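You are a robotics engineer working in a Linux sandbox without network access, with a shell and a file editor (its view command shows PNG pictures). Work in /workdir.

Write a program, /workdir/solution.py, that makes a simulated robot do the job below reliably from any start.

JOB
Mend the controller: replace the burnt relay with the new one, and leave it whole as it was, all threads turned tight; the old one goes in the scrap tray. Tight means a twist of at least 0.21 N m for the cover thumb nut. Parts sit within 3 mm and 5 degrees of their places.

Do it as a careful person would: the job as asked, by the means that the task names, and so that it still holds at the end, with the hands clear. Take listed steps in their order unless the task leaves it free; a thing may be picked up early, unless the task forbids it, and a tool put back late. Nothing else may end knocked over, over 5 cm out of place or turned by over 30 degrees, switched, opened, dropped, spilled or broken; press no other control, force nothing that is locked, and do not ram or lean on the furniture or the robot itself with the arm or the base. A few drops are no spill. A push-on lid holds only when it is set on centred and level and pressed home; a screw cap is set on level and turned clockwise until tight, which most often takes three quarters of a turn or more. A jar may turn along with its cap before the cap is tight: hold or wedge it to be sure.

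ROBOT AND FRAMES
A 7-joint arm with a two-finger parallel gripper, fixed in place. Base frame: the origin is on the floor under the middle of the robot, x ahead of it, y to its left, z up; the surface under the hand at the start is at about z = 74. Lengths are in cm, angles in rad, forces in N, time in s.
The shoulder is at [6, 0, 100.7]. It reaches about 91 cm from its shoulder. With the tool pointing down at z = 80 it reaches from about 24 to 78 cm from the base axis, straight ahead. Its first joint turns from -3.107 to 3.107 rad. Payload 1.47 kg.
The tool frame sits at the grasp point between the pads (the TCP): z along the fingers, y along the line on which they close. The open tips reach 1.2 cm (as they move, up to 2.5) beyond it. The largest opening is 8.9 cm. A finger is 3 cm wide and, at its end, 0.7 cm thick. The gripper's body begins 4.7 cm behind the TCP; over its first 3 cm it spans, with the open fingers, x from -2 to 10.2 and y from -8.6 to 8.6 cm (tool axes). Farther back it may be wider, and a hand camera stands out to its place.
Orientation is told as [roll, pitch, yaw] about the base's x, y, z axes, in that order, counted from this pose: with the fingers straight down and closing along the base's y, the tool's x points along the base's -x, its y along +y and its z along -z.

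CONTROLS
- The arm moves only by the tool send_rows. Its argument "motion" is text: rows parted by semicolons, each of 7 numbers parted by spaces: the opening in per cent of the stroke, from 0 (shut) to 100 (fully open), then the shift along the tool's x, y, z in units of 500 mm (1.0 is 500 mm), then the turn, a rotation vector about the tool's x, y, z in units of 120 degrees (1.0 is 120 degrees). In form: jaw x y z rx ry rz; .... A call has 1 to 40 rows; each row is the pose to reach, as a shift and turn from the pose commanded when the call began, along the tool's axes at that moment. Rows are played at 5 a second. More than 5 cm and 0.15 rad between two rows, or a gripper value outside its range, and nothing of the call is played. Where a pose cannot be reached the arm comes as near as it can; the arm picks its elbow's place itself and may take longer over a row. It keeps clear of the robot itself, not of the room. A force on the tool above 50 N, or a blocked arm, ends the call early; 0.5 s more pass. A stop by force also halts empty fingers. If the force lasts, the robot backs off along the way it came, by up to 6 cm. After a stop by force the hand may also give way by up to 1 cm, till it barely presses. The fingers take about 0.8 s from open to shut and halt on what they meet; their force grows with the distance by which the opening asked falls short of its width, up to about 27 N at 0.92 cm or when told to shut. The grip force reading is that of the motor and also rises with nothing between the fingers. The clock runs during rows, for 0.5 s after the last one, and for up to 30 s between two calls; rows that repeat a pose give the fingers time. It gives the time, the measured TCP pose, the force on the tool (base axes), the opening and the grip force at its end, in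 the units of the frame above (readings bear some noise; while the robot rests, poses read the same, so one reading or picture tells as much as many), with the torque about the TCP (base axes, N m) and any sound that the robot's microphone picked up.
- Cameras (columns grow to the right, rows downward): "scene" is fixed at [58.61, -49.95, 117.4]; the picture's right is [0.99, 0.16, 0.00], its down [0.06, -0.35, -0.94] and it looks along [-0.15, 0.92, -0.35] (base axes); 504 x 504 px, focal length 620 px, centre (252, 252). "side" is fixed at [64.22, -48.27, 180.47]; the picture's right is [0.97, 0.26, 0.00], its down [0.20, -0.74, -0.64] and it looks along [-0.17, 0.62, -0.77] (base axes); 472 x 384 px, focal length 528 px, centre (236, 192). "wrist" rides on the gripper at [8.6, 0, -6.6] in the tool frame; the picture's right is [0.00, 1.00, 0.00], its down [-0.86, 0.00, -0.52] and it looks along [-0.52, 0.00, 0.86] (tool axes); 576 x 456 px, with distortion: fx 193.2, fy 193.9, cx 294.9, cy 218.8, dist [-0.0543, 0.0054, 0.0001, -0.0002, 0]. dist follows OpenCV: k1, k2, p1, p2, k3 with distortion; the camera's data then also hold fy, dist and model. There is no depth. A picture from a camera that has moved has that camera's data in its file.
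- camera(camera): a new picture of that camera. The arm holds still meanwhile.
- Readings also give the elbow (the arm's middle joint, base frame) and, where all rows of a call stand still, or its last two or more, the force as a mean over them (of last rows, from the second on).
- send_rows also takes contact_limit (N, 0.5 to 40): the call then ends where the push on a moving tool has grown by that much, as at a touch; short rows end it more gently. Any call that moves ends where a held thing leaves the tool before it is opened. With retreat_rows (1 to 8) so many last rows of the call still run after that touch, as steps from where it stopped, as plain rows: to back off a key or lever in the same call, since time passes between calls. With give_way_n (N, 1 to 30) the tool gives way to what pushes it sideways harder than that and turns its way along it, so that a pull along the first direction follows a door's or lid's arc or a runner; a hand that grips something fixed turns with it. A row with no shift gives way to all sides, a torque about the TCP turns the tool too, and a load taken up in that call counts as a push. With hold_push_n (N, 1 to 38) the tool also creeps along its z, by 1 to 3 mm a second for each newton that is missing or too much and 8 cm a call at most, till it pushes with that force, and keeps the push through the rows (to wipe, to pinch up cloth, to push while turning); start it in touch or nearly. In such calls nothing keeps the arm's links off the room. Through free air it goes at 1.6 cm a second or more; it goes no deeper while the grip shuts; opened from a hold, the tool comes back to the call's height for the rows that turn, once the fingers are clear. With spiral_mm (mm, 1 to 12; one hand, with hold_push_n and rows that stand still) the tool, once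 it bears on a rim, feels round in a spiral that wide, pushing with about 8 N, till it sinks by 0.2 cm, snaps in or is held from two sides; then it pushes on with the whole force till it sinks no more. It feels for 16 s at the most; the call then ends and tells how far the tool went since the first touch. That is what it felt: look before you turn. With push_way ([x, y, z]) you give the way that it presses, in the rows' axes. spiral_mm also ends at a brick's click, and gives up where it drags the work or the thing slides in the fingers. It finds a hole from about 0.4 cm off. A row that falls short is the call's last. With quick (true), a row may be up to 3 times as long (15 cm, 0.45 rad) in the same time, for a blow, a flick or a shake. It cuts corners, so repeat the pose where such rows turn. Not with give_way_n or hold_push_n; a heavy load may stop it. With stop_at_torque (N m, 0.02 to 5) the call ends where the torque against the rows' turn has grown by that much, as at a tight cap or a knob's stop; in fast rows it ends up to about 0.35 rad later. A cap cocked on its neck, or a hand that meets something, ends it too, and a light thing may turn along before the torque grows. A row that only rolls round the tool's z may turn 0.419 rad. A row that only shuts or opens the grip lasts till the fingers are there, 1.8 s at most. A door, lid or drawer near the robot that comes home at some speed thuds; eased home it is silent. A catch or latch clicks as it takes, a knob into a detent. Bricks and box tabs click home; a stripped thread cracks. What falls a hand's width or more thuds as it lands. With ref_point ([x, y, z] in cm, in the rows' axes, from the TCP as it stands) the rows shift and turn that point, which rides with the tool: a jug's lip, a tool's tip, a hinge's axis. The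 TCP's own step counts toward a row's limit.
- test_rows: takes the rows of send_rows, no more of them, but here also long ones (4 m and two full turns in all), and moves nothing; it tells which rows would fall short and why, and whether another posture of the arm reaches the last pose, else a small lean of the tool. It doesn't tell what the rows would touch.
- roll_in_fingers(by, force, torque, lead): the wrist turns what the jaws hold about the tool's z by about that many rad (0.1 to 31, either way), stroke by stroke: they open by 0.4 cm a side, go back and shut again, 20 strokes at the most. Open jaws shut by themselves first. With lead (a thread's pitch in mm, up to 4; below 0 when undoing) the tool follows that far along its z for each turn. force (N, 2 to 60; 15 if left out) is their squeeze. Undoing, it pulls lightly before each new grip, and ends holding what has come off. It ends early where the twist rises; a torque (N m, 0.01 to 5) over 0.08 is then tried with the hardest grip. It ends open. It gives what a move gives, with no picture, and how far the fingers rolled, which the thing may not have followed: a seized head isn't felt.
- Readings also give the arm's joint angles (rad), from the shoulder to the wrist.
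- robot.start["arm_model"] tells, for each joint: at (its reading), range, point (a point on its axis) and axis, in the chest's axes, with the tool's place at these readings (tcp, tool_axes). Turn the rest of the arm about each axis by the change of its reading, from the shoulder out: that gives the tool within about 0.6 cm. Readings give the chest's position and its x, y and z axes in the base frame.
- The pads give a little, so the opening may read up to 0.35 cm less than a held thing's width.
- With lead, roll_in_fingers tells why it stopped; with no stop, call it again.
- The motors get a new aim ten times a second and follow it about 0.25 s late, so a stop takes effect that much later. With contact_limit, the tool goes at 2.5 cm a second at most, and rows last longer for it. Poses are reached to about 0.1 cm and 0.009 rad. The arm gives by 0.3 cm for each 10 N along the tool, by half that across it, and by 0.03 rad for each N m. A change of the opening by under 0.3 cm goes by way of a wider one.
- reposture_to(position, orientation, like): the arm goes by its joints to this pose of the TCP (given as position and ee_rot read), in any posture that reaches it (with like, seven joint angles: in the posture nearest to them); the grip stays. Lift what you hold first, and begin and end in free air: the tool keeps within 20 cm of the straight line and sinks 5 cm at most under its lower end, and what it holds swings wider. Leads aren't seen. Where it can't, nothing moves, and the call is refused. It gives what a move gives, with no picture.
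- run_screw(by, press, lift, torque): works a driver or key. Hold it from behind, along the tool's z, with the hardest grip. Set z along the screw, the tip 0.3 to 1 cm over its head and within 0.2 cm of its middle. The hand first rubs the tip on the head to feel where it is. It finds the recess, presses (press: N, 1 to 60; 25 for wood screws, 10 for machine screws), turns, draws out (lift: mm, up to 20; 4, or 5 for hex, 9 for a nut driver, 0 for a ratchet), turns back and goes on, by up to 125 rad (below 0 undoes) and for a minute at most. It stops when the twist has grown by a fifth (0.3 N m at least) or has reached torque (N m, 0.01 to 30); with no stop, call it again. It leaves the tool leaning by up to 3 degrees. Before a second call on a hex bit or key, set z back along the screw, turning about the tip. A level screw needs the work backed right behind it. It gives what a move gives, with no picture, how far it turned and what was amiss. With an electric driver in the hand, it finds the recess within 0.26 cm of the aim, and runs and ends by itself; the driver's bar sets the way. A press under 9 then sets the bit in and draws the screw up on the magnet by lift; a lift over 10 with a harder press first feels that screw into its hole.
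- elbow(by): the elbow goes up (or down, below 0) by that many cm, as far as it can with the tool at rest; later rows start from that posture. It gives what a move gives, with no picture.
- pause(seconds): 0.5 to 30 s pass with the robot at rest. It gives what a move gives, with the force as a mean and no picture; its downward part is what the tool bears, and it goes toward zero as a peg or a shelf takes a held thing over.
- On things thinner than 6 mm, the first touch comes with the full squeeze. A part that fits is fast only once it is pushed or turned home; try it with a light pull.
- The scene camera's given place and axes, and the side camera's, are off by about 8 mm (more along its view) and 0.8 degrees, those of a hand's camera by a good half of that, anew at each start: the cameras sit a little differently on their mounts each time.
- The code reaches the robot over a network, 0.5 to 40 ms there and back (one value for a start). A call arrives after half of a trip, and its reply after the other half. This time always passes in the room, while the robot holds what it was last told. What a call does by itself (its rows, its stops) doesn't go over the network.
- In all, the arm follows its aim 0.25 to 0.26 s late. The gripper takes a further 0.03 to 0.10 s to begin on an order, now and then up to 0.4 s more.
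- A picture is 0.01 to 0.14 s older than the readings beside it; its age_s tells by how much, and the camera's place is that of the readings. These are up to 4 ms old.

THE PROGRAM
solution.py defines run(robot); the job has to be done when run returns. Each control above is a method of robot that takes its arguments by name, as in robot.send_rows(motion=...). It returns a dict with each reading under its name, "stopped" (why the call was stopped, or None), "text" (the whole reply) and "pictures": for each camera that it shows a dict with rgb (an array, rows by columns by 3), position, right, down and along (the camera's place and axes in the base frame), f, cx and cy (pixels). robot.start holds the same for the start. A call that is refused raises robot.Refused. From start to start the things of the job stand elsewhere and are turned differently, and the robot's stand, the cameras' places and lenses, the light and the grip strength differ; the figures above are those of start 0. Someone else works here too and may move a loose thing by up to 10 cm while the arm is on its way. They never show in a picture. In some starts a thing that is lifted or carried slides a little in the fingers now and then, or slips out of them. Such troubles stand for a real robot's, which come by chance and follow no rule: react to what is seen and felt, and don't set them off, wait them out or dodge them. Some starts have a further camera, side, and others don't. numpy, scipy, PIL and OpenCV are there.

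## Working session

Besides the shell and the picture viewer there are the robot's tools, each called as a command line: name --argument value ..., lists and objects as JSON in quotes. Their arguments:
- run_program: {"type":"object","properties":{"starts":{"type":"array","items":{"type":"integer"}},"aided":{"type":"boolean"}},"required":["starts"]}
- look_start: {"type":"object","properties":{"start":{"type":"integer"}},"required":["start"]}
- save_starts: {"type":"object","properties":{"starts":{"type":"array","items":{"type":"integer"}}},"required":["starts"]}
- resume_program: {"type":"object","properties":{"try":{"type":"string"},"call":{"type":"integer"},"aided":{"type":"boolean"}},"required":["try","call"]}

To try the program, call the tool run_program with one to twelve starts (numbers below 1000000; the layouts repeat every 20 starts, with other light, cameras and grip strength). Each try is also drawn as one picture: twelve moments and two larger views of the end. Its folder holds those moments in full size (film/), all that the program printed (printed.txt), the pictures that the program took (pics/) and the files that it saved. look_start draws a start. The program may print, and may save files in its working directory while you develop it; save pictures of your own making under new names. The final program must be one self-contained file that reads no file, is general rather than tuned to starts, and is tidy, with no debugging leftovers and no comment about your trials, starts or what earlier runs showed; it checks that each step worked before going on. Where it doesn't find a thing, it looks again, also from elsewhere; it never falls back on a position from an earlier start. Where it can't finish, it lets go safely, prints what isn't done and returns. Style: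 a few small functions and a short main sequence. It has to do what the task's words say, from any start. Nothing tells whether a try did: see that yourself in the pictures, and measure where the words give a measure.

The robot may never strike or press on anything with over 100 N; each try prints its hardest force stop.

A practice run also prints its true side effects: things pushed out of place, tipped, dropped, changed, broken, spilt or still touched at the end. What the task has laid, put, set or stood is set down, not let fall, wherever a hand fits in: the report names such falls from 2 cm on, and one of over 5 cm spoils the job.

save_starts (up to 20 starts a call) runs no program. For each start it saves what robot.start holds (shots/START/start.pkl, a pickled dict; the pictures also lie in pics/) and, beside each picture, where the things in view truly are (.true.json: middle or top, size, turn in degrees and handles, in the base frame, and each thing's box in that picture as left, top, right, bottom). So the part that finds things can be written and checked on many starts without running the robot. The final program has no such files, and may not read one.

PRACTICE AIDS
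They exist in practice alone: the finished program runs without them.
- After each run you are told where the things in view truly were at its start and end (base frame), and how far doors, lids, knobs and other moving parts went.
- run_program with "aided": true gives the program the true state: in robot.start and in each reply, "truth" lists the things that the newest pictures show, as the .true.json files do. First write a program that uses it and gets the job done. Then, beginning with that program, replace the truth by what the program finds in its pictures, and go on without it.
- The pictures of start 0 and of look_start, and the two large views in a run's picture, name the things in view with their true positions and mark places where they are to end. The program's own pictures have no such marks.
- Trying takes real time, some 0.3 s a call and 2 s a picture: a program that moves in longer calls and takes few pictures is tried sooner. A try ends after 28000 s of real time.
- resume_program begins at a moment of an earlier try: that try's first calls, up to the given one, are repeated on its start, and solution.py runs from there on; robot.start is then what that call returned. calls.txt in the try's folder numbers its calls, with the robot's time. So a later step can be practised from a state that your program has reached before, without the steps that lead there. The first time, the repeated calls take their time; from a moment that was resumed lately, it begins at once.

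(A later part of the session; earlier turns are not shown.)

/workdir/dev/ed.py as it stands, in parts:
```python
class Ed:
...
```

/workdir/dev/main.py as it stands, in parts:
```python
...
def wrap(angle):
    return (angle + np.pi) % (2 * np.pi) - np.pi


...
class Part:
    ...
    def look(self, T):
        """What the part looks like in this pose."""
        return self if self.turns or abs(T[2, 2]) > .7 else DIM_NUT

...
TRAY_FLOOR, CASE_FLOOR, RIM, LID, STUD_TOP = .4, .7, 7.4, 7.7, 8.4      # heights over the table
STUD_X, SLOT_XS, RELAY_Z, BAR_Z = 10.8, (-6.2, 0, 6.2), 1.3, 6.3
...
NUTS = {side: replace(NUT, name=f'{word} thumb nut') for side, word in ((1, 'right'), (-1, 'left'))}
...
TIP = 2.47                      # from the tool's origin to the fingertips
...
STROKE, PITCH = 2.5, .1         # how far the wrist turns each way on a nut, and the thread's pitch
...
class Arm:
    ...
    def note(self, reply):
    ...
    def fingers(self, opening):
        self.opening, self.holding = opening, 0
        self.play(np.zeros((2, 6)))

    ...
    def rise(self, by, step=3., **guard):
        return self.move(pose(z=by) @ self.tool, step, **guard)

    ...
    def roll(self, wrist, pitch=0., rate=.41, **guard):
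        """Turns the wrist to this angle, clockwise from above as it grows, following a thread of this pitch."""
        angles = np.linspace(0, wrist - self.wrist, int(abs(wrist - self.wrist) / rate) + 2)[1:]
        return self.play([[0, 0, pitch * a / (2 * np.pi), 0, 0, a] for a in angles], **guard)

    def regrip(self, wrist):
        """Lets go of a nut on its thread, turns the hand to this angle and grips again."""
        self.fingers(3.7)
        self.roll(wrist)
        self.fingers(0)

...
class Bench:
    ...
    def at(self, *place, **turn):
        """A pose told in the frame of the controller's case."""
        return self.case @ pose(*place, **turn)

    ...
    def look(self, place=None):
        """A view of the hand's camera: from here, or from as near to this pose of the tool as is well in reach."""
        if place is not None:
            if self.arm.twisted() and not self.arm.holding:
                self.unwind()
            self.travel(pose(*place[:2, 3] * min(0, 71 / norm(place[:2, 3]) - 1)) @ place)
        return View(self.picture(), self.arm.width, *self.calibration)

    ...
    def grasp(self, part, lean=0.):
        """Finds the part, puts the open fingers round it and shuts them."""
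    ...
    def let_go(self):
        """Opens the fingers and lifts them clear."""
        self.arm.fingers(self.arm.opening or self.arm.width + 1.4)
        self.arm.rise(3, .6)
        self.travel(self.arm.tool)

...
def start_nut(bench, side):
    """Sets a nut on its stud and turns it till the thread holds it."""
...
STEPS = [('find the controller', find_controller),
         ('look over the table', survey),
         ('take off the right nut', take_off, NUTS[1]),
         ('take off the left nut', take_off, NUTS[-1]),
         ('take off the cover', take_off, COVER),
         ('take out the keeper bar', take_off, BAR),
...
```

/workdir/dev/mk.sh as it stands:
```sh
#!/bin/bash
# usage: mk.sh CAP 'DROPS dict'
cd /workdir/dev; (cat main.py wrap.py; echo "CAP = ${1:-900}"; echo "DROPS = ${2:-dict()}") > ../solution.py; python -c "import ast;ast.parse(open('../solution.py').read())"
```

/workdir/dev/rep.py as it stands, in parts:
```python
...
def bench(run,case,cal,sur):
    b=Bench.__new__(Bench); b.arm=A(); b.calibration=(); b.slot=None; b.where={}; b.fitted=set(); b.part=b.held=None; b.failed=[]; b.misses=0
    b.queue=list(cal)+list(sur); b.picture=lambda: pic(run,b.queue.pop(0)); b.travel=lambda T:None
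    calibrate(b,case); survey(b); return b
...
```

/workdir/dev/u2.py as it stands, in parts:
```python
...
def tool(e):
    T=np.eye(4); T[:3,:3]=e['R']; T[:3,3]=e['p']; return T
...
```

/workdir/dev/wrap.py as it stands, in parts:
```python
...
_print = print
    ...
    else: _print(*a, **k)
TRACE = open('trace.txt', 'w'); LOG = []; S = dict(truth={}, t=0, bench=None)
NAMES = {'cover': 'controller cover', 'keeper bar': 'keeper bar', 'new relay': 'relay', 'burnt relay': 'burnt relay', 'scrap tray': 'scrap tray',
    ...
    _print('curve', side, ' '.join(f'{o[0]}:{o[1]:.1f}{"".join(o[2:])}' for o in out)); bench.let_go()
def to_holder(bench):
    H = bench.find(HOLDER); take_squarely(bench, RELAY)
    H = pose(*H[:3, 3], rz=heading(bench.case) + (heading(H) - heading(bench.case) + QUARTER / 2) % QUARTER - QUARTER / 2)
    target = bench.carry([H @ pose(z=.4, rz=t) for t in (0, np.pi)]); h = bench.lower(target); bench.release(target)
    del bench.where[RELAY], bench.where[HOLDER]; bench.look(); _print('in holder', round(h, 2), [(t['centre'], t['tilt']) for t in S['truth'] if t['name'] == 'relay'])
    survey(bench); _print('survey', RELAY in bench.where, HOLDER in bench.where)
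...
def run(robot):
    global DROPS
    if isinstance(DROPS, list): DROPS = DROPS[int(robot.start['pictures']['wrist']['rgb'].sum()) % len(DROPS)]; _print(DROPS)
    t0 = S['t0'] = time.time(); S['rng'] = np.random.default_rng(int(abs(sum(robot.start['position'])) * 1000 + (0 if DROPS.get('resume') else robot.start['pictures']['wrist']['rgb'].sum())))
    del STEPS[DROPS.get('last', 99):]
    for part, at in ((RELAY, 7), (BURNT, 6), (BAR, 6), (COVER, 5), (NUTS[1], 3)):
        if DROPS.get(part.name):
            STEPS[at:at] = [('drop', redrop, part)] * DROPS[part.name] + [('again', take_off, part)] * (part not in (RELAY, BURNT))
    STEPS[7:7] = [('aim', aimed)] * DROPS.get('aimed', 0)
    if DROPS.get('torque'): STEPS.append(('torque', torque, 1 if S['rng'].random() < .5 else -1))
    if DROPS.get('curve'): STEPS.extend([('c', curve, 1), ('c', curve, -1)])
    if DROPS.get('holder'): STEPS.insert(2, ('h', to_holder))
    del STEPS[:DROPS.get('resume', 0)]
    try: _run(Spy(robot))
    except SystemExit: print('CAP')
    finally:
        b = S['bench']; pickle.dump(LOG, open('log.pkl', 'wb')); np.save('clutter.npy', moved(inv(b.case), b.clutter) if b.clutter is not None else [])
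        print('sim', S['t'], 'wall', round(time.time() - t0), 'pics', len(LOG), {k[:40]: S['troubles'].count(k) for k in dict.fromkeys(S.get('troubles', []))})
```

```bash
cd /workdir; grep -H -B1 "roll_in_fingers" runs/02[24]*/trace.txt | cut -c1-260 | grep -v "^--" | sed 's/screw_on>//; s/trace.txt//' | head -90
```

```text
runs/022_start44/- 1153.4    roll  {'stop_at_torque': 0.12} [10.79 -0.12 10.3   0.01  0.01  2.49] F [-2.7, -2.2, 1.2] Mz -0.13 w 2.69 q [-0.28  0.16  0.87  2.01] ['stopped in row 12: the torque grew by the amount asked; the commanded pose is now the m
runs/022_start44/: 1165.3     roll_in_fingers {'by': 6, 'lead': 1, 'torque': 0.3} [10.77 -0.12 10.3   0.01 -0.    2.1 ] F [-0.9, -0.5, 0.2] Mz 0.02 w 4.16 q [-0.34  0.19  0.86  2.38] ['fingers rolled: 0.192', 'strokes: 2', 'stopped: the twist at the w
runs/022_start44/- 1284.0    roll  {'stop_at_torque': 0.12} [-10.89  -0.01  10.38   0.    -0.     2.71] F [-1.6, 1.3, 0.5] Mz -0.12 w 2.72 q [-0.37  0.22  0.9   2.14] ['stopped in row 12: the torque grew by the amount asked; the commanded pose is now 
runs/022_start44/: 1295.6     roll_in_fingers {'by': 6, 'lead': 1, 'torque': 0.3} [-10.91   0.01  10.38   0.    -0.     2.49] F [0.0, 0.7, 0.1] Mz 0.01 w 4.15 q [-0.4   0.24  0.91  2.35] ['fingers rolled: 0.017', 'strokes: 2', 'stopped: the twist at t
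runs/022_start46/- 1502.7    roll  {'stop_at_torque': 0.12} [10.78 -0.14 10.32 -0.   -0.    0.38] F [-0.6, -0.7, -1.0] Mz -0.05 w 2.73 q [ 0.4  -0.27  0.97 -1.87] ['stopped in row 3: the torque grew by the amount asked; the commanded pose is now the m
runs/022_start46/: 1514.8     roll_in_fingers {'by': 6, 'lead': 1, 'torque': 0.3} [10.8  -0.13 10.32 -0.    0.   -0.02] F [0.0, 0.8, 0.3] Mz -0.02 w 4.15 q [ 0.33 -0.22  0.97 -1.51] ['fingers rolled: 0.175', 'strokes: 2', 'stopped: the twist at the wr
runs/022_start46/- 1631.9    roll  {'stop_at_torque': 0.12} [-10.8    0.01  10.22   0.    -0.     1.02] F [-1.2, 1.4, -0.2] Mz -0.12 w 2.72 q [ 0.55 -0.4   1.03 -2.09] ['stopped in row 2: the torque grew by the amount asked; the commanded pose is now 
runs/022_start46/: 1643.3     roll_in_fingers {'by': 6, 'lead': 1, 'torque': 0.3} [-10.78   0.01  10.21   0.    -0.     0.84] F [0.3, 0.1, 0.2] Mz 0.02 w 4.1 q [ 0.52 -0.38  1.02 -1.93] ['fingers rolled: 0.017', 'strokes: 2', 'stopped: the twist at th
runs/022_start47/- 1145.3    roll  {'stop_at_torque': 0.12} [11.03 -0.09 10.34  0.   -0.    3.03] F [2.2, -1.1, 0.4] Mz 0.01 w 2.72 q [0.   0.01 0.8  1.46] ['stopped in row 12: the torque grew by the amount asked; the commanded pose is now the meas']
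runs/022_start47/: 1157.6     roll_in_fingers {'by': 6, 'lead': 1, 'torque': 0.3} [10.97 -0.14 10.32  0.    0.    2.55] F [-0.1, 0.1, -0.5] Mz 0.02 w 4.12 q [-0.06  0.03  0.8   1.93] ['fingers rolled: 0.192', 'strokes: 2', 'stopped: the twist at the w
runs/022_start47/- 1272.5    roll  {'stop_at_torque': 0.12} [-10.71   0.01  10.29  -0.01  -0.01  -2.92] F [-1.5, -0.7, 0.9] Mz -0.18 w 2.73 q [-0.13  0.06  0.81  1.52] ['stopped in row 12: the torque grew by the amount asked; the commanded pose is now
runs/022_start47/: 1284.1     roll_in_fingers {'by': 6, 'lead': 1, 'torque': 0.3} [-10.7    0.    10.29  -0.03  -0.01  -3.12] F [0.5, 0.8, 0.3] Mz 0.04 w 4.12 q [-0.14  0.08  0.81  1.7 ] ['fingers rolled: 0.017', 'strokes: 2', 'stopped: the twist at t
runs/022_start48/- 1253.6    roll  {'stop_at_torque': 0.12} [10.77 -0.08 10.33  0.    0.    2.15] F [1.4, 1.1, -0.8] Mz -0.13 w 2.73 q [-0.14  0.07  0.84  2.12] ['stopped in row 12: the torque grew by the amount asked; the commanded pose is now the me
runs/022_start48/: 1264.7     roll_in_fingers {'by': 6, 'lead': 1, 'torque': 0.3} [10.76 -0.07 10.32  0.   -0.    1.98] F [1.6, 0.4, -1.0] Mz 0.01 w 4.11 q [-0.17  0.08  0.84  2.29] ['fingers rolled: 0.035', 'strokes: 2', 'stopped: the twist at the wr
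runs/022_start48/- 1380.7    roll  {'stop_at_torque': 0.12} [-10.84  -0.12  10.36  -0.     0.    -2.74] F [-0.3, 1.3, 0.9] Mz -0.05 w 2.71 q [ 0.11 -0.03  0.78  1.22] ['stopped in row 11: the torque grew by the amount asked; the commanded pose is now 
runs/022_start48/: 1392.7     roll_in_fingers {'by': 6, 'lead': 1, 'torque': 0.3} [-10.91  -0.14  10.36   0.    -0.     3.07] F [-0.2, 0.1, 0.2] Mz -0.06 w 4.15 q [ 0.06 -0.02  0.78  1.68] ['fingers rolled: 0.192', 'strokes: 2', 'stopped: the twist at
runs/022_start50/- 1231.3    roll  {'stop_at_torque': 0.12} [11.    0.05 10.3  -0.    0.   -2.99] F [0.0, -2.5, -0.3] Mz -0.04 w 2.66 q [ 0.09 -0.03  0.78  1.33] ['stopped in row 11: the torque grew by the amount asked; the commanded pose is now the m
runs/022_start50/: 1243.4     roll_in_fingers {'by': 6, 'lead': 1, 'torque': 0.3} [10.97 -0.05 10.28 -0.    0.    2.84] F [-0.3, -0.3, -0.6] Mz -0.04 w 4.11 q [ 0.04 -0.01  0.79  1.77] ['fingers rolled: 0.192', 'strokes: 2', 'stopped: the twist at the
runs/022_start50/- 1359.1    roll  {'stop_at_torque': 0.12} [-10.76  -0.01  10.27  -0.     0.    -2.67] F [-0.8, 0.1, 0.3] Mz 0.02 w 2.72 q [-0.    0.01  0.81  1.41] ['stopped in row 12: the torque grew by the amount asked; the commanded pose is now t
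runs/022_start50/: 1371.2     roll_in_fingers {'by': 6, 'lead': 1, 'torque': 0.3} [-10.76  -0.01  10.27  -0.01   0.    -3.13] F [0.2, -0.5, 0.7] Mz 0.0 w 4.13 q [-0.06  0.03  0.81  1.86] ['fingers rolled: 0.192', 'strokes: 2', 'stopped: the twist at t
runs/022_start51/- 1160.6    roll  {'stop_at_torque': 0.12} [10.92 -0.14 10.24  0.01 -0.   -2.73] F [0.2, -0.2, 0.0] Mz -0.08 w 2.8 q [-0.09 -0.01  0.69  0.93] ['stopped in row 11: the torque grew by the amount asked; the commanded pose is now the mea
runs/022_start51/: 1173.9     roll_in_fingers {'by': 6, 'lead': 1, 'torque': 0.3} [10.9  -0.15 10.23  0.   -0.   -2.34] F [-0.1, 0.0, 0.8] Mz 0.0 w 4.24 q [-0.1  -0.02  0.69  0.53] ['fingers rolled: 0.576', 'strokes: 2', 'stopped: the twist at the wri
runs/022_start51/- 1289.5    roll  {'stop_at_torque': 0.12} [-10.69  -0.11  10.32   0.     0.    -1.5 ] F [0.4, 0.9, 0.5] Mz -0.09 w 2.7 q [0.14 0.01 0.7  0.24] ['stopped in row 9: the torque grew by the amount asked; the commanded pose is now the mea
runs/022_start51/: 1300.9     roll_in_fingers {'by': 6, 'lead': 1, 'torque': 0.3} [-10.69  -0.1   10.33   0.     0.    -1.76] F [-0.4, 0.2, 0.6] Mz 0.01 w 4.12 q [0.15 0.01 0.7  0.5 ] ['fingers rolled: 0.017', 'strokes: 2', 'stopped: the twist at the 
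runs/022_start53/- 1156.8    roll  {'stop_at_torque': 0.12} [10.8   0.15 10.32  0.   -0.    0.59] F [-1.5, -0.6, 0.3] Mz -0.06 w 2.72 q [ 0.92 -0.5   0.89 -2.12] ['stopped in row 2: the torque grew by the amount asked; the commanded pose is now the me
runs/022_start53/: 1167.9     roll_in_fingers {'by': 6, 'lead': 1, 'torque': 0.3} [10.82  0.16 10.31  0.01 -0.    0.58] F [-0.6, 0.5, 0.0] Mz 0.02 w 4.13 q [ 0.91 -0.5   0.89 -2.11] ['fingers rolled: 0.0', 'strokes: 2', 'stopped: the twist at the wris
runs/022_start53/- 1281.8    roll  {'stop_at_torque': 0.12} [-10.87   0.09  10.28   0.     0.    -0.31] F [-0.1, -0.4, 0.5] Mz -0.04 w 2.77 q [ 0.18 -0.07  0.79 -1.09] ['stopped in row 4: the torque grew by the amount asked; the commanded pose is now 
runs/022_start53/: 1298.7     roll_in_fingers {'by': 6, 'lead': 1, 'torque': 0.3} [-10.88   0.13  10.3    0.     0.    -1.77] F [0.3, -0.2, -0.5] Mz 0.0 w 4.11 q [ 0.07 -0.02  0.78  0.34] ['fingers rolled: 2.356', 'strokes: 3', 'stopped: the twist at 
runs/022_start55/- 1320.1    roll  {'stop_at_torque': 0.12} [10.83 -0.   10.33  0.   -0.   -3.02] F [-1.9, -0.4, 0.9] Mz 0.02 w 2.72 q [-0.43  0.16  0.79  1.32] ['stopped in row 11: the torque grew by the amount asked; the commanded pose is now the me
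runs/022_start55/: 1332.1     roll_in_fingers {'by': 6, 'lead': 1, 'torque': 0.3} [10.79 -0.01 10.31 -0.01 -0.    2.84] F [0.1, -0.1, -0.4] Mz 0.03 w 4.08 q [-0.48  0.17  0.79  1.75] ['fingers rolled: 0.192', 'strokes: 2', 'stopped: the twist at the w
runs/022_start55/- 1447.8    roll  {'stop_at_torque': 0.12} [-10.7    0.09  10.3    0.     0.     2.88] F [-1.8, 0.3, -0.7] Mz -0.12 w 2.72 q [-0.62  0.34  0.88  2.  ] ['stopped in row 12: the torque grew by the amount asked; the commanded pose is now
runs/022_start55/: 1459.5     roll_in_fingers {'by': 6, 'lead': 1, 'torque': 0.3} [-10.73   0.06  10.3    0.    -0.     2.58] F [-0.3, -0.7, 0.0] Mz 0.0 w 4.12 q [-0.65  0.36  0.88  2.29] ['fingers rolled: 0.175', 'strokes: 2', 'stopped: the twist at 
runs/024_start71/-  673.8    roll  {'stop_at_torque': 0.12} [10.8  -0.05 10.21 -0.   -0.   -0.53] F [0.0, 0.4, -0.4] Mz -0.02 w 2.78 q [-0.18 -0.02  0.7  -1.27] ['stopped in row 5: the torque grew by the amount asked; the commanded pose is now the mea
runs/024_start71/:  689.2     roll_in_fingers {'by': 6, 'lead': 1, 'torque': 0.3} [10.73 -0.02 10.2   0.    0.   -1.74] F [-1.0, 0.0, 0.2] Mz -0.01 w 4.15 q [-0.13 -0.01  0.69 -0.07] ['fingers rolled: 1.937', 'strokes: 3', 'stopped: the twist at the w
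runs/024_start71/-  802.0    roll  {'stop_at_torque': 0.12} [-10.85  -0.03  10.39   0.     0.    -1.51] F [1.2, 0.1, 0.8] Mz -0.29 w 2.74 q [0.15 0.01 0.7  0.25] ['stopped in row 9: the torque grew by the amount asked; the commanded pose is now the me
runs/024_start71/:  813.3     roll_in_fingers {'by': 6, 'lead': 1, 'torque': 0.3} [-10.85  -0.01  10.39  -0.    -0.    -1.6 ] F [-0.1, 0.1, 0.4] Mz -0.02 w 4.11 q [0.15 0.01 0.7  0.33] ['fingers rolled: 0.035', 'strokes: 2', 'stopped: the twist at the
runs/024_start72/-  810.4    roll  {'stop_at_torque': 0.12} [10.84  0.07 10.33  0.   -0.01  2.5 ] F [0.0, 0.5, 0.8] Mz -0.05 w 2.72 q [ 0.06 -0.02  0.81  1.92] ['stopped in row 12: the torque grew by the amount asked; the commanded pose is now the mea
runs/024_start72/:  821.8     roll_in_fingers {'by': 6, 'lead': 1, 'torque': 0.3} [10.84  0.07 10.33  0.   -0.01  2.29] F [0.0, 0.7, -0.4] Mz 0.01 w 4.13 q [ 0.03 -0.01  0.81  2.12] ['fingers rolled: 0.035', 'strokes: 2', 'stopped: the twist at the wr
runs/024_start72/-  934.8    roll  {'stop_at_torque': 0.12} [-10.73   0.14  10.29   0.     0.    -2.7 ] F [-0.8, 0.6, -0.3] Mz -0.03 w 2.79 q [ 0.07 -0.03  0.79  1.27] ['stopped in row 11: the torque grew by the amount asked; the commanded pose is now
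runs/024_start72/:  946.4     roll_in_fingers {'by': 6, 'lead': 1, 'torque': 0.3} [-10.71   0.13  10.29  -0.    -0.    -2.93] F [0.2, -0.1, 0.2] Mz 0.0 w 4.12 q [ 0.05 -0.02  0.79  1.49] ['fingers rolled: 0.035', 'strokes: 2', 'stopped: the twist at t
runs/024_start73/-  689.7    roll  {'stop_at_torque': 0.12} [10.9   0.04 10.39 -0.01  0.    2.47] F [1.2, 0.5, -0.7] Mz -0.13 w 2.69 q [ 0.03 -0.02  0.82  1.96] ['stopped in row 12: the torque grew by the amount asked; the commanded pose is now the me
runs/024_start73/:  701.1     roll_in_fingers {'by': 6, 'lead': 1, 'torque': 0.3} [10.89  0.05 10.38 -0.01  0.    2.3 ] F [0.3, 0.5, 0.0] Mz 0.01 w 4.12 q [ 0.01 -0.01  0.82  2.12] ['fingers rolled: 0.017', 'strokes: 2', 'stopped: the twist at the wri
runs/024_start73/-  814.8    roll  {'stop_at_torque': 0.12} [-10.73   0.07  10.29  -0.01  -0.    -2.69] F [-1.1, 0.4, -0.5] Mz -0.04 w 2.74 q [0.01 0.   0.79 1.24] ['stopped in row 11: the torque grew by the amount asked; the commanded pose is now the
runs/024_start73/:  826.7     roll_in_fingers {'by': 6, 'lead': 1, 'torque': 0.3} [-10.77   0.06  10.28  -0.    -0.    -3.13] F [-0.6, 0.4, -0.6] Mz 0.0 w 4.1 q [-0.03  0.02  0.79  1.67] ['fingers rolled: 0.192', 'strokes: 2', 'stopped: the twist at t
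runs/024_start74/-  713.7    roll  {'stop_at_torque': 0.12} [10.83  0.02 10.29 -0.    0.   -2.43] F [-0.3, -0.5, 0.8] Mz -0.2 w 2.8 q [-0.21  0.04  0.74  0.59] ['stopped in row 10: the torque grew by the amount asked; the commanded pose is now the mea
runs/024_start74/:  725.3     roll_in_fingers {'by': 6, 'lead': 1, 'torque': 0.3} [10.84  0.03 10.3  -0.    0.   -2.69] F [-1.3, 0.6, 0.0] Mz -0.01 w 4.16 q [-0.22  0.04  0.74  0.85] ['fingers rolled: 0.192', 'strokes: 2', 'stopped: the twist at the w
runs/024_start74/-  841.0    roll  {'stop_at_torque': 0.12} [-10.75  -0.06  10.23  -0.    -0.    -1.83] F [-3.0, -1.1, 0.9] Mz 0.0 w 2.72 q [ 0.03 -0.    0.74  0.5 ] ['stopped in row 10: the torque grew by the amount asked; the commanded pose is now t
runs/024_start74/:  853.4     roll_in_fingers {'by': 6, 'lead': 1, 'torque': 0.3} [-10.87  -0.06  10.27  -0.     0.01  -2.36] F [-0.5, 0.4, 0.2] Mz 0.02 w 4.16 q [0.01 0.   0.73 1.04] ['fingers rolled: 0.192', 'strokes: 2', 'stopped: the twist at the 
runs/024_start75/-  661.9    roll  {'stop_at_torque': 0.12} [10.98  0.01 10.42 -0.    0.01 -2.61] F [-0.1, 0.0, -1.0] Mz 0.04 w 2.71 q [ 0.18 -0.06  0.78  1.07] ['stopped in row 11: the torque grew by the amount asked; the commanded pose is now the me
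runs/024_start75/:  673.6     roll_in_fingers {'by': 6, 'lead': 1, 'torque': 0.3} [10.99 -0.01 10.41 -0.    0.01 -2.97] F [0.6, -0.3, 0.6] Mz 0.01 w 4.12 q [ 0.14 -0.05  0.78  1.42] ['fingers rolled: 0.192', 'strokes: 2', 'stopped: the twist at the wr
runs/024_start75/-  784.9    roll  {'stop_at_torque': 0.12} [-10.63   0.03  10.4    0.    -0.     3.09] F [0.6, 1.0, -0.1] Mz -0.2 w 2.67 q [-0.1   0.05  0.84  1.98] ['stopped in row 12: the torque grew by the amount asked; the commanded pose is now t
runs/024_start75/:  796.3     roll_in_fingers {'by': 6, 'lead': 1, 'torque': 0.3} [-10.65   0.02  10.4    0.    -0.     2.93] F [-0.7, 0.4, 0.5] Mz 0.0 w 4.14 q [-0.12  0.06  0.84  2.14] ['fingers rolled: 0.017', 'strokes: 2', 'stopped: the twist at t
runs/024_start76/-  726.0    roll  {'stop_at_torque': 0.12} [10.87  0.02 10.38 -0.01 -0.01 -3.01] F [1.6, -2.0, 0.0] Mz -0.05 w 2.76 q [ 0.05 -0.01  0.75  1.2 ] ['stopped in row 12: the torque grew by the amount asked; the commanded pose is now the me
runs/024_start76/:  737.9     roll_in_fingers {'by': 6, 'lead': 1, 'torque': 0.3} [10.8   0.   10.39  0.01  0.01  2.79] F [0.0, -0.1, -0.7] Mz 0.01 w 4.17 q [0.02 0.01 0.75 1.68] ['fingers rolled: 0.367', 'strokes: 2', 'stopped: the twist at the wrist
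runs/024_start76/-  859.2    roll  {'stop_at_torque': 0.12} [-10.79   0.05  10.23   0.     0.    -0.29] F [-0.8, 0.6, -0.2] Mz 0.05 w 2.72 q [ 0.37 -0.08  0.74 -0.98] ['stopped in row 5: the torque grew by the amount asked; the commanded pose is now t
runs/024_start76/:  875.8     roll_in_fingers {'by': 6, 'lead': 1, 'torque': 0.3} [-10.88   0.06  10.22   0.     0.    -1.27] F [-0.2, 0.0, 0.1] Mz -0.03 w 4.17 q [ 0.32 -0.07  0.74 -0.01] ['fingers rolled: 1.78', 'strokes: 3', 'stopped: the twist at 
runs/024_start77/-  655.4    roll  {'stop_at_torque': 0.12} [10.94 -0.1  10.33 -0.   -0.   -2.22] F [1.0, -0.4, -0.3] Mz -0.14 w 2.74 q [ 0.18 -0.03  0.74  0.55] ['stopped in row 10: the torque grew by the amount asked; the commanded pose is now the m
runs/024_start77/:  667.1     roll_in_fingers {'by': 6, 'lead': 1, 'torque': 0.3} [10.94 -0.11 10.33 -0.   -0.   -2.48] F [0.3, 0.5, -0.1] Mz 0.01 w 4.14 q [ 0.17 -0.03  0.74  0.8 ] ['fingers rolled: 0.017', 'strokes: 2', 'stopped: the twist at the wr
runs/024_start77/-  776.5    roll  {'stop_at_torque': 0.12} [-10.67   0.02  10.32  -0.    -0.    -2.14] F [-0.3, -0.8, -0.3] Mz -0.11 w 2.8 q [ 0.03 -0.01  0.76  0.92] ['stopped in row 10: the torque grew by the amount asked; the commanded pose is now
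runs/024_start77/:  788.8     roll_in_fingers {'by': 6, 'lead': 1, 'torque': 0.3} [-10.7    0.01  10.31  -0.    -0.    -2.63] F [1.2, -0.6, 0.2] Mz 0.01 w 4.25 q [-0.    0.    0.76  1.4 ] ['fingers rolled: 0.192', 'strokes: 2', 'stopped: the twist at 
runs/024_start79/-  675.5    roll  {'stop_at_torque': 0.12} [10.98 -0.06 10.48 -0.01  0.    0.26] F [-0.2, -0.7, 0.4] Mz -0.09 w 2.74 q [ 0.68 -0.43  0.96 -1.84] ['stopped in row 3: the torque grew by the amount asked; the commanded pose is now the me
runs/024_start79/:  686.9     roll_in_fingers {'by': 6, 'lead': 1, 'torque': 0.3} [10.98 -0.07 10.47 -0.    0.    0.13] F [0.4, 0.1, 0.8] Mz 0.02 w 4.11 q [ 0.66 -0.41  0.95 -1.71] ['fingers rolled: 0.017', 'strokes: 2', 'stopped: the twist at the wri
runs/024_start79/-  791.9    roll  {'stop_at_torque': 0.12} [-10.69  -0.09  10.3   -0.     0.     2.78] F [-1.4, -2.1, 1.0] Mz -0.03 w 2.74 q [-0.13  0.07  0.86  2.  ] ['stopped in row 12: the torque grew by the amount asked; the commanded pose is now
runs/024_start79/:  807.3     roll_in_fingers {'by': 6, 'lead': 1, 'torque': 0.3} [-10.91   0.01  10.34  -0.    -0.     2.57] F [0.0, 0.7, 0.0] Mz 0.01 w 4.16 q [-0.14  0.07  0.86  2.21] ['fingers rolled: 1.187', 'strokes: 2', 'stopped: the twist at t
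runs/024_start80/-  723.7    roll  {'stop_at_torque': 0.12} [10.93 -0.09 10.29 -0.    0.    2.26] F [1.2, -0.5, -0.5] Mz -0.15 w 2.73 q [-0.49  0.28  0.89  2.07] ['stopped in row 12: the torque grew by the amount asked; the commanded pose is now the m
runs/024_start80/:  735.2     roll_in_fingers {'by': 6, 'lead': 1, 'torque': 0.3} [10.97 -0.13 10.29  0.    0.01  2.05] F [-0.2, -0.2, -0.7] Mz -0.05 w 4.11 q [-0.52  0.3   0.9   2.27] ['fingers rolled: 0.017', 'strokes: 2', 'stopped: the twist at the
runs/024_start80/-  852.7    roll  {'stop_at_torque': 0.12} [-10.58  -0.09  10.47   0.    -0.     2.74] F [-2.2, -0.5, 1.3] Mz -0.16 w 2.67 q [-0.18  0.1   0.87  2.11] ['stopped in row 12: the torque grew by the amount asked; the commanded pose is now
runs/024_start80/:  864.4     roll_in_fingers {'by': 6, 'lead': 1, 'torque': 0.3} [-10.61  -0.1   10.46  -0.01  -0.01   2.49] F [-0.2, -0.5, 0.6] Mz -0.01 w 4.13 q [-0.21  0.11  0.87  2.35] ['fingers rolled: 0.017', 'strokes: 2', 'stopped: the twist a
runs/024_start81/-  655.4    roll  {'stop_at_torque': 0.12} [10.85  0.09 10.34 -0.    0.    3.11] F [-0.9, 0.5, -0.6] Mz -0.15 w 2.75 q [ 0.  -0.   0.8  1.4] ['stopped in row 11: the torque grew by the amount asked; the commanded pose is now the meas'
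runs/024_start81/:  666.8     roll_in_fingers {'by': 6, 'lead': 1, 'torque': 0.3} [10.83  0.1  10.33  0.   -0.    2.97] F [-0.4, 0.1, 0.2] Mz 0.04 w 4.11 q [-0.01  0.01  0.79  1.53] ['fingers rolled: 0.017', 'strokes: 2', 'stopped: the twist at the wr
runs/024_start81/-  779.4    roll  {'stop_at_torque': 0.12} [-10.66   0.13  10.3   -0.    -0.01  -2.82] F [1.2, -0.9, 0.1] Mz -0.03 w 2.71 q [-0.02  0.01  0.8   1.46] ['stopped in row 12: the torque grew by the amount asked; the commanded pose is now 
runs/024_start81/:  791.0     roll_in_fingers {'by': 6, 'lead': 1, 'torque': 0.3} [-10.67   0.1   10.29  -0.01  -0.    -3.09] F [0.0, 0.2, -0.3] Mz 0.0 w 4.14 q [-0.05  0.03  0.8   1.72] ['fingers rolled: 0.192', 'strokes: 2', 'stopped: the twist at t
runs/024_start82/-  683.4    roll  {'stop_at_torque': 0.12} [10.78  0.05 10.34  0.    0.   -2.77] F [1.8, -0.6, -0.5] Mz 0.0 w 2.7 q [ 0.08 -0.03  0.78  1.12] ['stopped in row 11: the torque grew by the amount asked; the commanded pose is now the meas
runs/024_start82/:  696.3     roll_in_fingers {'by': 6, 'lead': 1, 'torque': 0.3} [10.87  0.04 10.38  0.01  0.   -2.23] F [0.6, 0.3, -0.7] Mz 0.02 w 4.12 q [ 0.15 -0.06  0.78  0.6 ] ['fingers rolled: 0.471', 'strokes: 2', 'stopped: the twist at the wr
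runs/024_start82/-  808.3    roll  {'stop_at_torque': 0.12} [-10.81  -0.13  10.47   0.    -0.    -2.91] F [-0.4, 0.6, 0.2] Mz -0.16 w 2.7 q [-0.06  0.03  0.82  1.65] ['stopped in row 12: the torque grew by the amount asked; the commanded pose is now t
runs/024_start82/:  819.6     roll_in_fingers {'by': 6, 'lead': 1, 'torque': 0.3} [-10.8   -0.11  10.47   0.    -0.    -3.07] F [-1.2, 0.7, 0.1] Mz -0.02 w 4.14 q [-0.08  0.04  0.82  1.8 ] ['fingers rolled: 0.035', 'strokes: 2', 'stopped: the twist at
runs/024_start98/-  780.5    roll  {'stop_at_torque': 0.12} [10.65 -0.07 10.36 -0.   -0.    0.47] F [-1.3, 0.1, 0.4] Mz -0.22 w 2.74 q [ 0.71 -0.45  0.96 -2.02] ['stopped in row 2: the torque grew by the amount asked; the commanded pose is now the mea
runs/024_start98/:  791.8     roll_in_fingers {'by': 6, 'lead': 1, 'torque': 0.3} [10.63 -0.08 10.35 -0.    0.    0.32] F [1.0, -0.6, 0.7] Mz -0.01 w 4.13 q [ 0.68 -0.42  0.95 -1.89] ['fingers rolled: 0.035', 'strokes: 2', 'stopped: the twist at the w
runs/024_start98/-  905.4    roll  {'stop_at_torque': 0.12} [-10.88   0.07  10.37   0.01   0.     2.75] F [-1.9, -0.5, 0.3] Mz -0.13 w 2.68 q [-0.01  0.01  0.86  2.06] ['stopped in row 12: the torque grew by the amount asked; the commanded pose is now
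runs/024_start98/:  916.6     roll_in_fingers {'by': 6, 'lead': 1, 'torque': 0.3} [-10.98   0.09  10.34   0.01   0.     2.69] F [0.1, -0.5, -0.6] Mz 0.02 w 4.14 q [-0.02  0.02  0.86  2.12] ['fingers rolled: 0.017', 'strokes: 2', 'stopped: the twist at
```

```bash
cd /workdir/dev; grep -h "turns too hard" ../runs/025*/trace.txt | head -2 | cut -c1-400; cat ed.py; python - <<'E'
from ed import Ed
sub = Ed()
sub('''    def regrip(self, wrist):
        """Lets go of a nut on its thread, turns the hand to this angle and grips again."""
        self.fingers(3.7)
        self.roll(wrist)
        self.fingers(0)

    def tighten(self):
        """Turns a nut tight; tells whether it bore the twist. Less is asked of fingers that slide on it."""
        for torque in (.3, .25):
            self.note(self.robot.roll_in_fingers(by=6, lead=10 * PITCH, torque=torque))
            if 'twist' in self.text:
                return True
        return False
''', '''    def regrip(self, wrist, lowest=0.):
        """Lets go of a nut on its thread, turns the hand to this angle and grips again, no lower than this."""
        self.fingers(3.7)
        if self.tool[2, 3] < lowest:
            self.rise(lowest - self.tool[2, 3])
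        self.roll(wrist)
        self.fingers(0)

    def tighten(self, lowest):
        """Runs a nut home, turns it hard even if the fingers slide on it, and tells whether it then bears 0.25 N m."""
        for by, torque in (20, .25), (1, .38), (.5, .25):
            self.regrip(0, lowest)
            self.note(self.robot.roll_in_fingers(by=by, lead=10 * PITCH, torque=torque))
        return 'twist' in self.text
''')
sub('''    arm, nut = bench.arm, NUTS[side]
    if nut in bench.fitted:
        bench.grasp(nut)
    else:
        start_nut(bench, side)
    for _ in range(14):
        arm.regrip(-STROKE)
        if arm.roll(STROKE, PITCH, stop_at_torque=.12):
            break
    tight, seated = arm.tighten(), bench.at(side * STUD_X, 0, LID)
''', '''    arm, nut = bench.arm, NUTS[side]
    if nut in bench.fitted:
        bench.grasp(nut)
    else:
        start_nut(bench, side)
    seated = bench.at(side * STUD_X, 0, LID)
    lowest = seated[2, 3] + TIP + .3            # fingertips that rub on the cover would add to the torque
    for _ in range(14):
        arm.regrip(-STROKE, lowest)
        if arm.roll(STROKE, PITCH, stop_at_torque=.12):
            break
    tight = arm.tighten(lowest)
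''')
E
diff main.py main_v9.py | head -60
python - <<'E'
s=open('/workdir/dev/wrap.py').read()
s=s.replace('''def to_holder(bench):''','''def margin(bench, side):
    arm = bench.arm; bench.grasp(NUTS[side]); out = []; low = bench.case[2, 3] + LID + TIP + .3
    def yaw():
        bench.look(); return min((t for t in S['truth'] if t['name'] == 'cover thumb nut'), key=lambda t: norm(t['centre'] - arm.tool[:3, 3]))['yaw']
    y0 = yaw(); arm.regrip(1, low); ff = bench.robot.pause(seconds=.5)['finger_force']; arm.roll(.8, PITCH, rate=.1); arm.roll(-.5, PITCH)
    for tq in (.1, .21, .21):
        arm.note(bench.robot.roll_in_fingers(by=6, lead=1, torque=tq))
        out.append((tq, round(np.degrees(wrap(np.radians(yaw() - y0))))))
    _print('margin', side, ff, out); bench.let_go()
def to_holder(bench):''')
s=s.replace('''    if DROPS.get('holder')''','''    if DROPS.get('nuts'): del STEPS[4:10]; STEPS.extend([('m', margin, 1), ('m', margin, -1)])
    if DROPS.get('holder')''')
open('/workdir/dev/wrap.py','w').write(s)
E
./mk.sh 2400 "dict(nuts=1)"; awk 'length>120' main.py
```

```text
  226.4     roll_in_fingers {'by': 6, 'lead': 1, 'torque': 0.4} [10.73 -0.06 10.28  0.02  0.   -2.93] F [0.7, -0.2, -0.3] Mz 0.0 w 4.19 q [-0.04 -0.03  0.69  1.14] ['fingers rolled: 5.288', 'strokes: 6', 'stopped: it turns too hard, or the strokes slip, at about 0.39 N m']
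  364.4     roll_in_fingers {'by': 6, 'lead': 1, 'torque': 0.5} [-10.82  -0.1   10.23  -0.     0.    -1.96] F [0.1, 0.1, -0.1] Mz -0.01 w 4.19 q [0.14 0.02 0.7  0.69] ['fingers rolled: 3.595', 'strokes: 4', 'stopped: it turns too hard, or the strokes slip, at about 0.44 N m']
class Ed:
    def __init__(s,f='/workdir/dev/main.py'): s.f=f; s.s=open(f).read()
    def __call__(s,a,b):
        assert s.s.count(a)==1,(s.s.count(a),a)
        s.s=s.s.replace(a,b); open(s.f,'w').write(s.s)
514,515c514,515
<     def regrip(self, wrist, lowest=0.):
<         """Lets go of a nut on its thread, turns the hand to this angle and grips again, no lower than this."""
---
>     def regrip(self, wrist):
>         """Lets go of a nut on its thread, turns the hand to this angle and grips again."""
517,518d516
<         if self.tool[2, 3] < lowest:
<             self.rise(lowest - self.tool[2, 3])
522,527c520,526
<     def tighten(self, lowest):
<         """Runs a nut home, turns it hard even if the fingers slide on it, and tells whether it then bears 0.25 N m."""
<         for by, torque in (20, .25), (1, .38), (.5, .25):
<             self.regrip(0, lowest)
<             self.note(self.robot.roll_in_fingers(by=by, lead=10 * PITCH, torque=torque))
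<         return 'twist' in self.text
---
>     def tighten(self):
>         """Turns a nut tight; tells whether it bore the twist. Less is asked of fingers that slide on it."""
>         for torque in (.3, .25):
>             self.note(self.robot.roll_in_fingers(by=6, lead=10 * PITCH, torque=torque))
>             if 'twist' in self.text:
>                 return True
>         return False
1156,1157d1154
<     seated = bench.at(side * STUD_X, 0, LID)
<     lowest = seated[2, 3] + TIP + .3            # fingertips that rub on the cover would add to the torque
1159c1156
<         arm.regrip(-STROKE, lowest)
---
>         arm.regrip(-STROKE)
1162c1159
<     tight = arm.tighten(lowest)
---
>     tight, seated = arm.tighten(), bench.at(side * STUD_X, 0, LID)
```

run_program --starts '[230,231,232,233,234,235,236,238]' --aided true

```text
start 230: the program ran to its end; ended at 759 s after 403 calls; force stops 0; side effects: none; picture: runs/039_start230/film.png
truly, at the start (base frame, cm): controller cover middle [37.2, 38.9, 82.7], turned -45.0 degrees; relay middle [62.6, 13.5, 76.5], turned -92.0 degrees; cover thumb nut middle [29.6, 46.5, 82.4], turned -45.0 degrees; cover thumb nut middle [44.8, 31.3, 82.4], turned -45.0 degrees; scrap tray top [59.1, 25.5, 74.4], turned -45.0 degrees; spares holder middle [47.8, 16.3, 75.1], turned -45.0 degrees; kiln controller middle [37.2, 38.9, 78.2], turned -45.0 degrees; scrap tray middle [59.1, 25.5, 75.5], turned -45.0 degrees
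truly, at the end (base frame, cm): controller cover middle [37.2, 38.9, 82.7], turned -45.0 degrees; relay middle [62.6, 13.5, 76.5], turned -92.0 degrees; cover thumb nut middle [29.5, 46.5, 82.4], turned -110.0 degrees; cover thumb nut middle [44.8, 31.2, 82.4], turned -8.0 degrees; scrap tray top [59.1, 25.5, 74.4], turned -45.0 degrees; kiln controller middle [37.2, 38.9, 78.2], turned -45.0 degrees; leaflet middle [52.2, 59.1, 87.3], turned -50.0 degrees; spares holder middle [47.8, 16.3, 75.1], turned -45.0 degrees; scrap tray middle [59.1, 25.5, 75.5], turned -45.0 degrees
margin 1 27.9 [(0.1, 16), (0.21, 9), (0.21, 7)]
margin -1 27.8 [(0.1, 41), (0.21, 33), (0.21, 19)]
The controller is mended.
sim 759.4 wall 1158 pics 52 {'it slipped out of the fingers': 1}

start 231: the program ran to its end; ended at 736 s after 373 calls; force stops 0; side effects: none; picture: runs/039_start231/film.png
truly, at the start (base frame, cm): controller cover middle [43.8, 1.2, 82.7], turned -90.0 degrees; relay middle [30.1, -30.6, 76.5], turned 180.0 degrees; cover thumb nut middle [43.8, 12.0, 82.4], turned -90.0 degrees; cover thumb nut middle [43.8, -9.6, 82.4], turned -90.0 degrees; scrap tray top [46.7, -21.9, 74.4], turned -110.0 degrees; kiln controller middle [43.8, 1.2, 78.2], turned -90.0 degrees; leaflet middle [68.6, 8.9, 87.3], turned -98.0 degrees
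truly, at the end (base frame, cm): controller cover middle [43.8, 1.2, 82.7], turned -90.0 degrees; relay middle [30.1, -30.6, 76.5], turned 180.0 degrees; cover thumb nut middle [43.7, 12.0, 82.4], turned 64.0 degrees; cover thumb nut middle [43.8, -9.6, 82.4], turned 65.0 degrees; scrap tray top [46.7, -21.9, 74.4], turned -110.0 degrees; kiln controller middle [43.8, 1.2, 78.2], turned -90.0 degrees; leaflet middle [68.6, 8.9, 87.3], turned -98.0 degrees; scrap tray middle [46.7, -21.9, 75.5], turned -110.0 degrees; spares holder middle [35.3, -22.3, 75.1], turned -90.0 degrees
margin 1 27.9 [(0.1, 19), (0.21, 10), (0.21, 8)]
margin -1 28.1 [(0.1, 19), (0.21, 10), (0.21, 9)]
The controller is mended.
sim 736.3 wall 1197 pics 46 {}

start 232: the program ran to its end; ended at 717 s after 375 calls; force stops 0; side effects: none; picture: runs/039_start232/film.png
truly, at the start (base frame, cm): controller cover middle [44.3, 31.8, 82.7], turned -45.0 degrees; relay middle [42.2, 14.3, 76.5], turned -142.0 degrees; cover thumb nut middle [36.6, 39.5, 82.4], turned -45.0 degrees; cover thumb nut middle [51.9, 24.2, 82.4], turned -45.0 degrees; scrap tray top [66.2, 18.4, 74.4], turned -45.0 degrees; kiln controller middle [44.3, 31.8, 78.2], turned -45.0 degrees; leaflet middle [65.4, 43.7, 87.3], turned -48.0 degrees; spares holder middle [54.9, 9.2, 75.1], turned -45.0 degrees; scrap tray middle [66.2, 18.4, 75.5], turned -45.0 degrees
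truly, at the end (base frame, cm): controller cover middle [44.3, 31.8, 82.7], turned -45.0 degrees; relay middle [42.2, 14.3, 76.5], turned -142.0 degrees; cover thumb nut middle [36.6, 39.4, 82.4], turned 9.0 degrees; cover thumb nut middle [51.9, 24.2, 82.4], turned -49.0 degrees; scrap tray top [66.2, 18.4, 74.4], turned -45.0 degrees; kiln controller middle [44.3, 31.8, 78.2], turned -45.0 degrees; leaflet middle [65.4, 43.7, 87.3], turned -48.0 degrees; spares holder middle [54.9, 9.2, 75.1], turned -45.0 degrees; scrap tray middle [66.2, 18.4, 75.5], turned -45.0 degrees
margin 1 26.7 [(0.1, 18), (0.21, 7), (0.21, 5)]
margin -1 26.5 [(0.1, 13), (0.21, 9), (0.21, 7)]
The controller is mended.
sim 717.4 wall 1203 pics 46 {}

start 233: the program ran to its end; ended at 750 s after 390 calls; force stops 0; side effects: none; picture: runs/039_start233/film.png
truly, at the start (base frame, cm): controller cover middle [44.3, 31.8, 82.7], turned -45.0 degrees; relay middle [42.7, 13.0, 76.5], turned -113.0 degrees; cover thumb nut middle [36.6, 39.5, 82.4], turned -45.0 degrees; cover thumb nut middle [51.9, 24.2, 82.4], turned -45.0 degrees; scrap tray top [62.6, 18.7, 74.4], turned -107.0 degrees; kiln controller middle [44.3, 31.8, 78.2], turned -45.0 degrees
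truly, at the end (base frame, cm): controller cover middle [44.3, 31.8, 82.7], turned -45.0 degrees; relay middle [42.7, 13.0, 76.5], turned -113.0 degrees; cover thumb nut middle [36.6, 39.4, 82.4], turned -54.0 degrees; cover thumb nut middle [51.9, 24.2, 82.4], turned -136.0 degrees; kiln controller middle [44.3, 31.8, 78.2], turned -45.0 degrees; leaflet middle [57.9, 55.6, 87.3], turned -54.0 degrees; scrap tray middle [62.6, 18.7, 75.5], turned -107.0 degrees; spares holder middle [54.9, 9.2, 75.1], turned -45.0 degrees
margin 1 27.7 [(0.1, 39), (0.21, 30), (0.21, 28)]
margin -1 27.5 [(0.1, 39), (0.21, 16), (0.21, 14)]
The controller is mended.
sim 749.9 wall 1187 pics 54 {'the left thumb nut has moved': 1}

start 234: the program ran to its end; ended at 740 s after 373 calls; force stops 0; side effects: none; picture: runs/039_start234/film.png
truly, at the start (base frame, cm): controller cover middle [37.2, 31.8, 82.7], turned -45.0 degrees; relay middle [40.0, 6.8, 76.5], turned -179.0 degrees; cover thumb nut middle [29.6, 39.5, 82.4], turned -45.0 degrees; cover thumb nut middle [44.8, 24.2, 82.4], turned -45.0 degrees; scrap tray top [59.1, 18.4, 74.4], turned -45.0 degrees; kiln controller middle [37.2, 31.8, 78.2], turned -45.0 degrees; leaflet middle [49.3, 53.7, 87.3], turned -57.0 degrees
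truly, at the end (base frame, cm): controller cover middle [37.1, 31.8, 82.7], turned -45.0 degrees; relay middle [40.0, 6.8, 76.5], turned -179.0 degrees; cover thumb nut middle [29.5, 39.4, 82.4], turned 73.0 degrees; cover thumb nut middle [44.8, 24.2, 82.4], turned -169.0 degrees; scrap tray top [59.1, 18.4, 74.4], turned -45.0 degrees; kiln controller middle [37.1, 31.8, 78.2], turned -45.0 degrees; leaflet middle [49.3, 53.7, 87.3], turned -57.0 degrees; spares holder middle [47.8, 9.2, 75.1], turned -45.0 degrees; scrap tray middle [59.1, 18.4, 75.5], turned -45.0 degrees
margin 1 20.5 [(0.1, 16), (0.21, 5), (0.21, 2)]
margin -1 20.9 [(0.1, 1), (0.21, 1), (0.21, 0)]
The controller is mended.
sim 739.5 wall 1154 pics 46 {}

start 235: the program ran to its end; ended at 803 s after 441 calls; force stops 0; side effects: none; picture: runs/039_start235/film.png
truly, at the start (base frame, cm): controller cover middle [33.7, 42.4, 82.7], turned -45.0 degrees; relay middle [53.4, 13.6, 76.5], turned -44.0 degrees; cover thumb nut middle [26.0, 50.1, 82.4], turned -45.0 degrees; cover thumb nut middle [41.3, 34.8, 82.4], turned -45.0 degrees; scrap tray top [55.6, 29.0, 74.4], turned -45.0 degrees; spares holder middle [44.3, 19.8, 75.1], turned -45.0 degrees; scrap tray middle [55.6, 29.0, 75.5], turned -45.0 degrees; kiln controller middle [33.7, 42.4, 78.2], turned -45.0 degrees; leaflet middle [54.3, 61.3, 87.3], turned -41.0 degrees
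truly, at the end (base frame, cm): controller cover middle [33.6, 42.5, 82.7], turned -45.0 degrees; relay middle [53.4, 13.6, 76.5], turned -44.0 degrees; cover thumb nut middle [26.0, 50.1, 82.4], turned -78.0 degrees; cover thumb nut middle [41.3, 34.8, 82.4], turned 50.0 degrees; scrap tray top [55.6, 29.0, 74.4], turned -45.0 degrees; kiln controller middle [33.6, 42.4, 78.2], turned -45.0 degrees; leaflet middle [54.3, 61.3, 87.3], turned -41.0 degrees; spares holder middle [44.3, 19.8, 75.1], turned -45.0 degrees; scrap tray middle [55.6, 29.0, 75.5], turned -45.0 degrees
margin 1 27.3 [(0.1, 18), (0.21, 10), (0.21, 7)]
margin -1 27.6 [(0.1, 19), (0.21, 11), (0.21, 9)]
The controller is mended.
sim 802.8 wall 1235 pics 60 {'it slipped out of the fingers': 1, 'the left thumb nut has slid in the finge': 1}

start 236: the program ran to its end; ended at 718 s after 367 calls; force stops 0; side effects: none; picture: runs/039_start236/film.png
truly, at the start (base frame, cm): controller cover middle [37.2, 31.8, 82.7], turned -45.0 degrees; relay middle [66.7, 10.2, 76.5], turned 111.0 degrees; cover thumb nut middle [29.6, 39.5, 82.4], turned -45.0 degrees; cover thumb nut middle [44.8, 24.2, 82.4], turned -45.0 degrees; scrap tray top [59.1, 18.4, 74.4], turned -45.0 degrees; kiln controller middle [37.2, 31.8, 78.2], turned -45.0 degrees; leaflet middle [59.5, 42.4, 87.3], turned -44.0 degrees
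truly, at the end (base frame, cm): controller cover middle [37.2, 31.7, 82.7], turned -45.0 degrees; relay middle [66.7, 10.2, 76.5], turned 111.0 degrees; cover thumb nut middle [29.5, 39.3, 82.4], turned -109.0 degrees; cover thumb nut middle [44.8, 24.1, 82.4], turned -20.0 degrees; scrap tray top [59.1, 18.4, 74.4], turned -45.0 degrees; kiln controller middle [37.2, 31.7, 78.2], turned -45.0 degrees; leaflet middle [59.5, 42.4, 87.3], turned -44.0 degrees; spares holder middle [47.8, 9.2, 75.1], turned -45.0 degrees; scrap tray middle [59.1, 18.4, 75.5], turned -45.0 degrees
margin 1 27.7 [(0.1, 15), (0.21, 12), (0.21, 9)]
margin -1 28.2 [(0.1, 37), (0.21, 27), (0.21, 25)]
The controller is mended.
sim 718.2 wall 1109 pics 46 {}

start 238: the program ran to its end; ended at 750 s after 390 calls; force stops 0; side effects: none; picture: runs/039_start238/film.png
truly, at the start (base frame, cm): controller cover middle [47.8, 35.4, 82.7], turned -45.0 degrees; relay middle [53.8, 17.4, 75.7], turned -172.0 degrees; cover thumb nut middle [40.2, 43.0, 82.4], turned -45.0 degrees; cover thumb nut middle [55.4, 27.7, 82.4], turned -45.0 degrees; scrap tray top [66.1, 24.4, 74.4], turned 42.0 degrees; spares holder middle [56.1, 8.9, 75.1], turned -51.0 degrees; scrap tray middle [66.1, 24.4, 75.5], turned 42.0 degrees; kiln controller middle [47.8, 35.4, 78.2], turned -45.0 degrees
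truly, at the end (base frame, cm): controller cover middle [47.8, 35.3, 82.7], turned -45.0 degrees; relay middle [53.8, 17.4, 75.7], turned -172.0 degrees; cover thumb nut middle [40.1, 42.9, 82.4], turned 11.0 degrees; cover thumb nut middle [55.5, 27.7, 82.4], turned -54.0 degrees; scrap tray top [66.1, 24.4, 74.4], turned 42.0 degrees; kiln controller middle [47.8, 35.3, 78.2], turned -45.0 degrees; leaflet middle [65.5, 56.4, 87.3], turned -39.0 degrees; scrap tray middle [66.1, 24.4, 75.5], turned 42.0 degrees; spares holder middle [56.1, 8.9, 75.1], turned -51.0 degrees
margin 1 27.8 [(0.1, 15), (0.21, 10), (0.21, 7)]
margin -1 27.5 [(0.1, 13), (0.21, 10), (0.21, 9)]
The controller is mended.
sim 750.4 wall 1248 pics 47 {}
```

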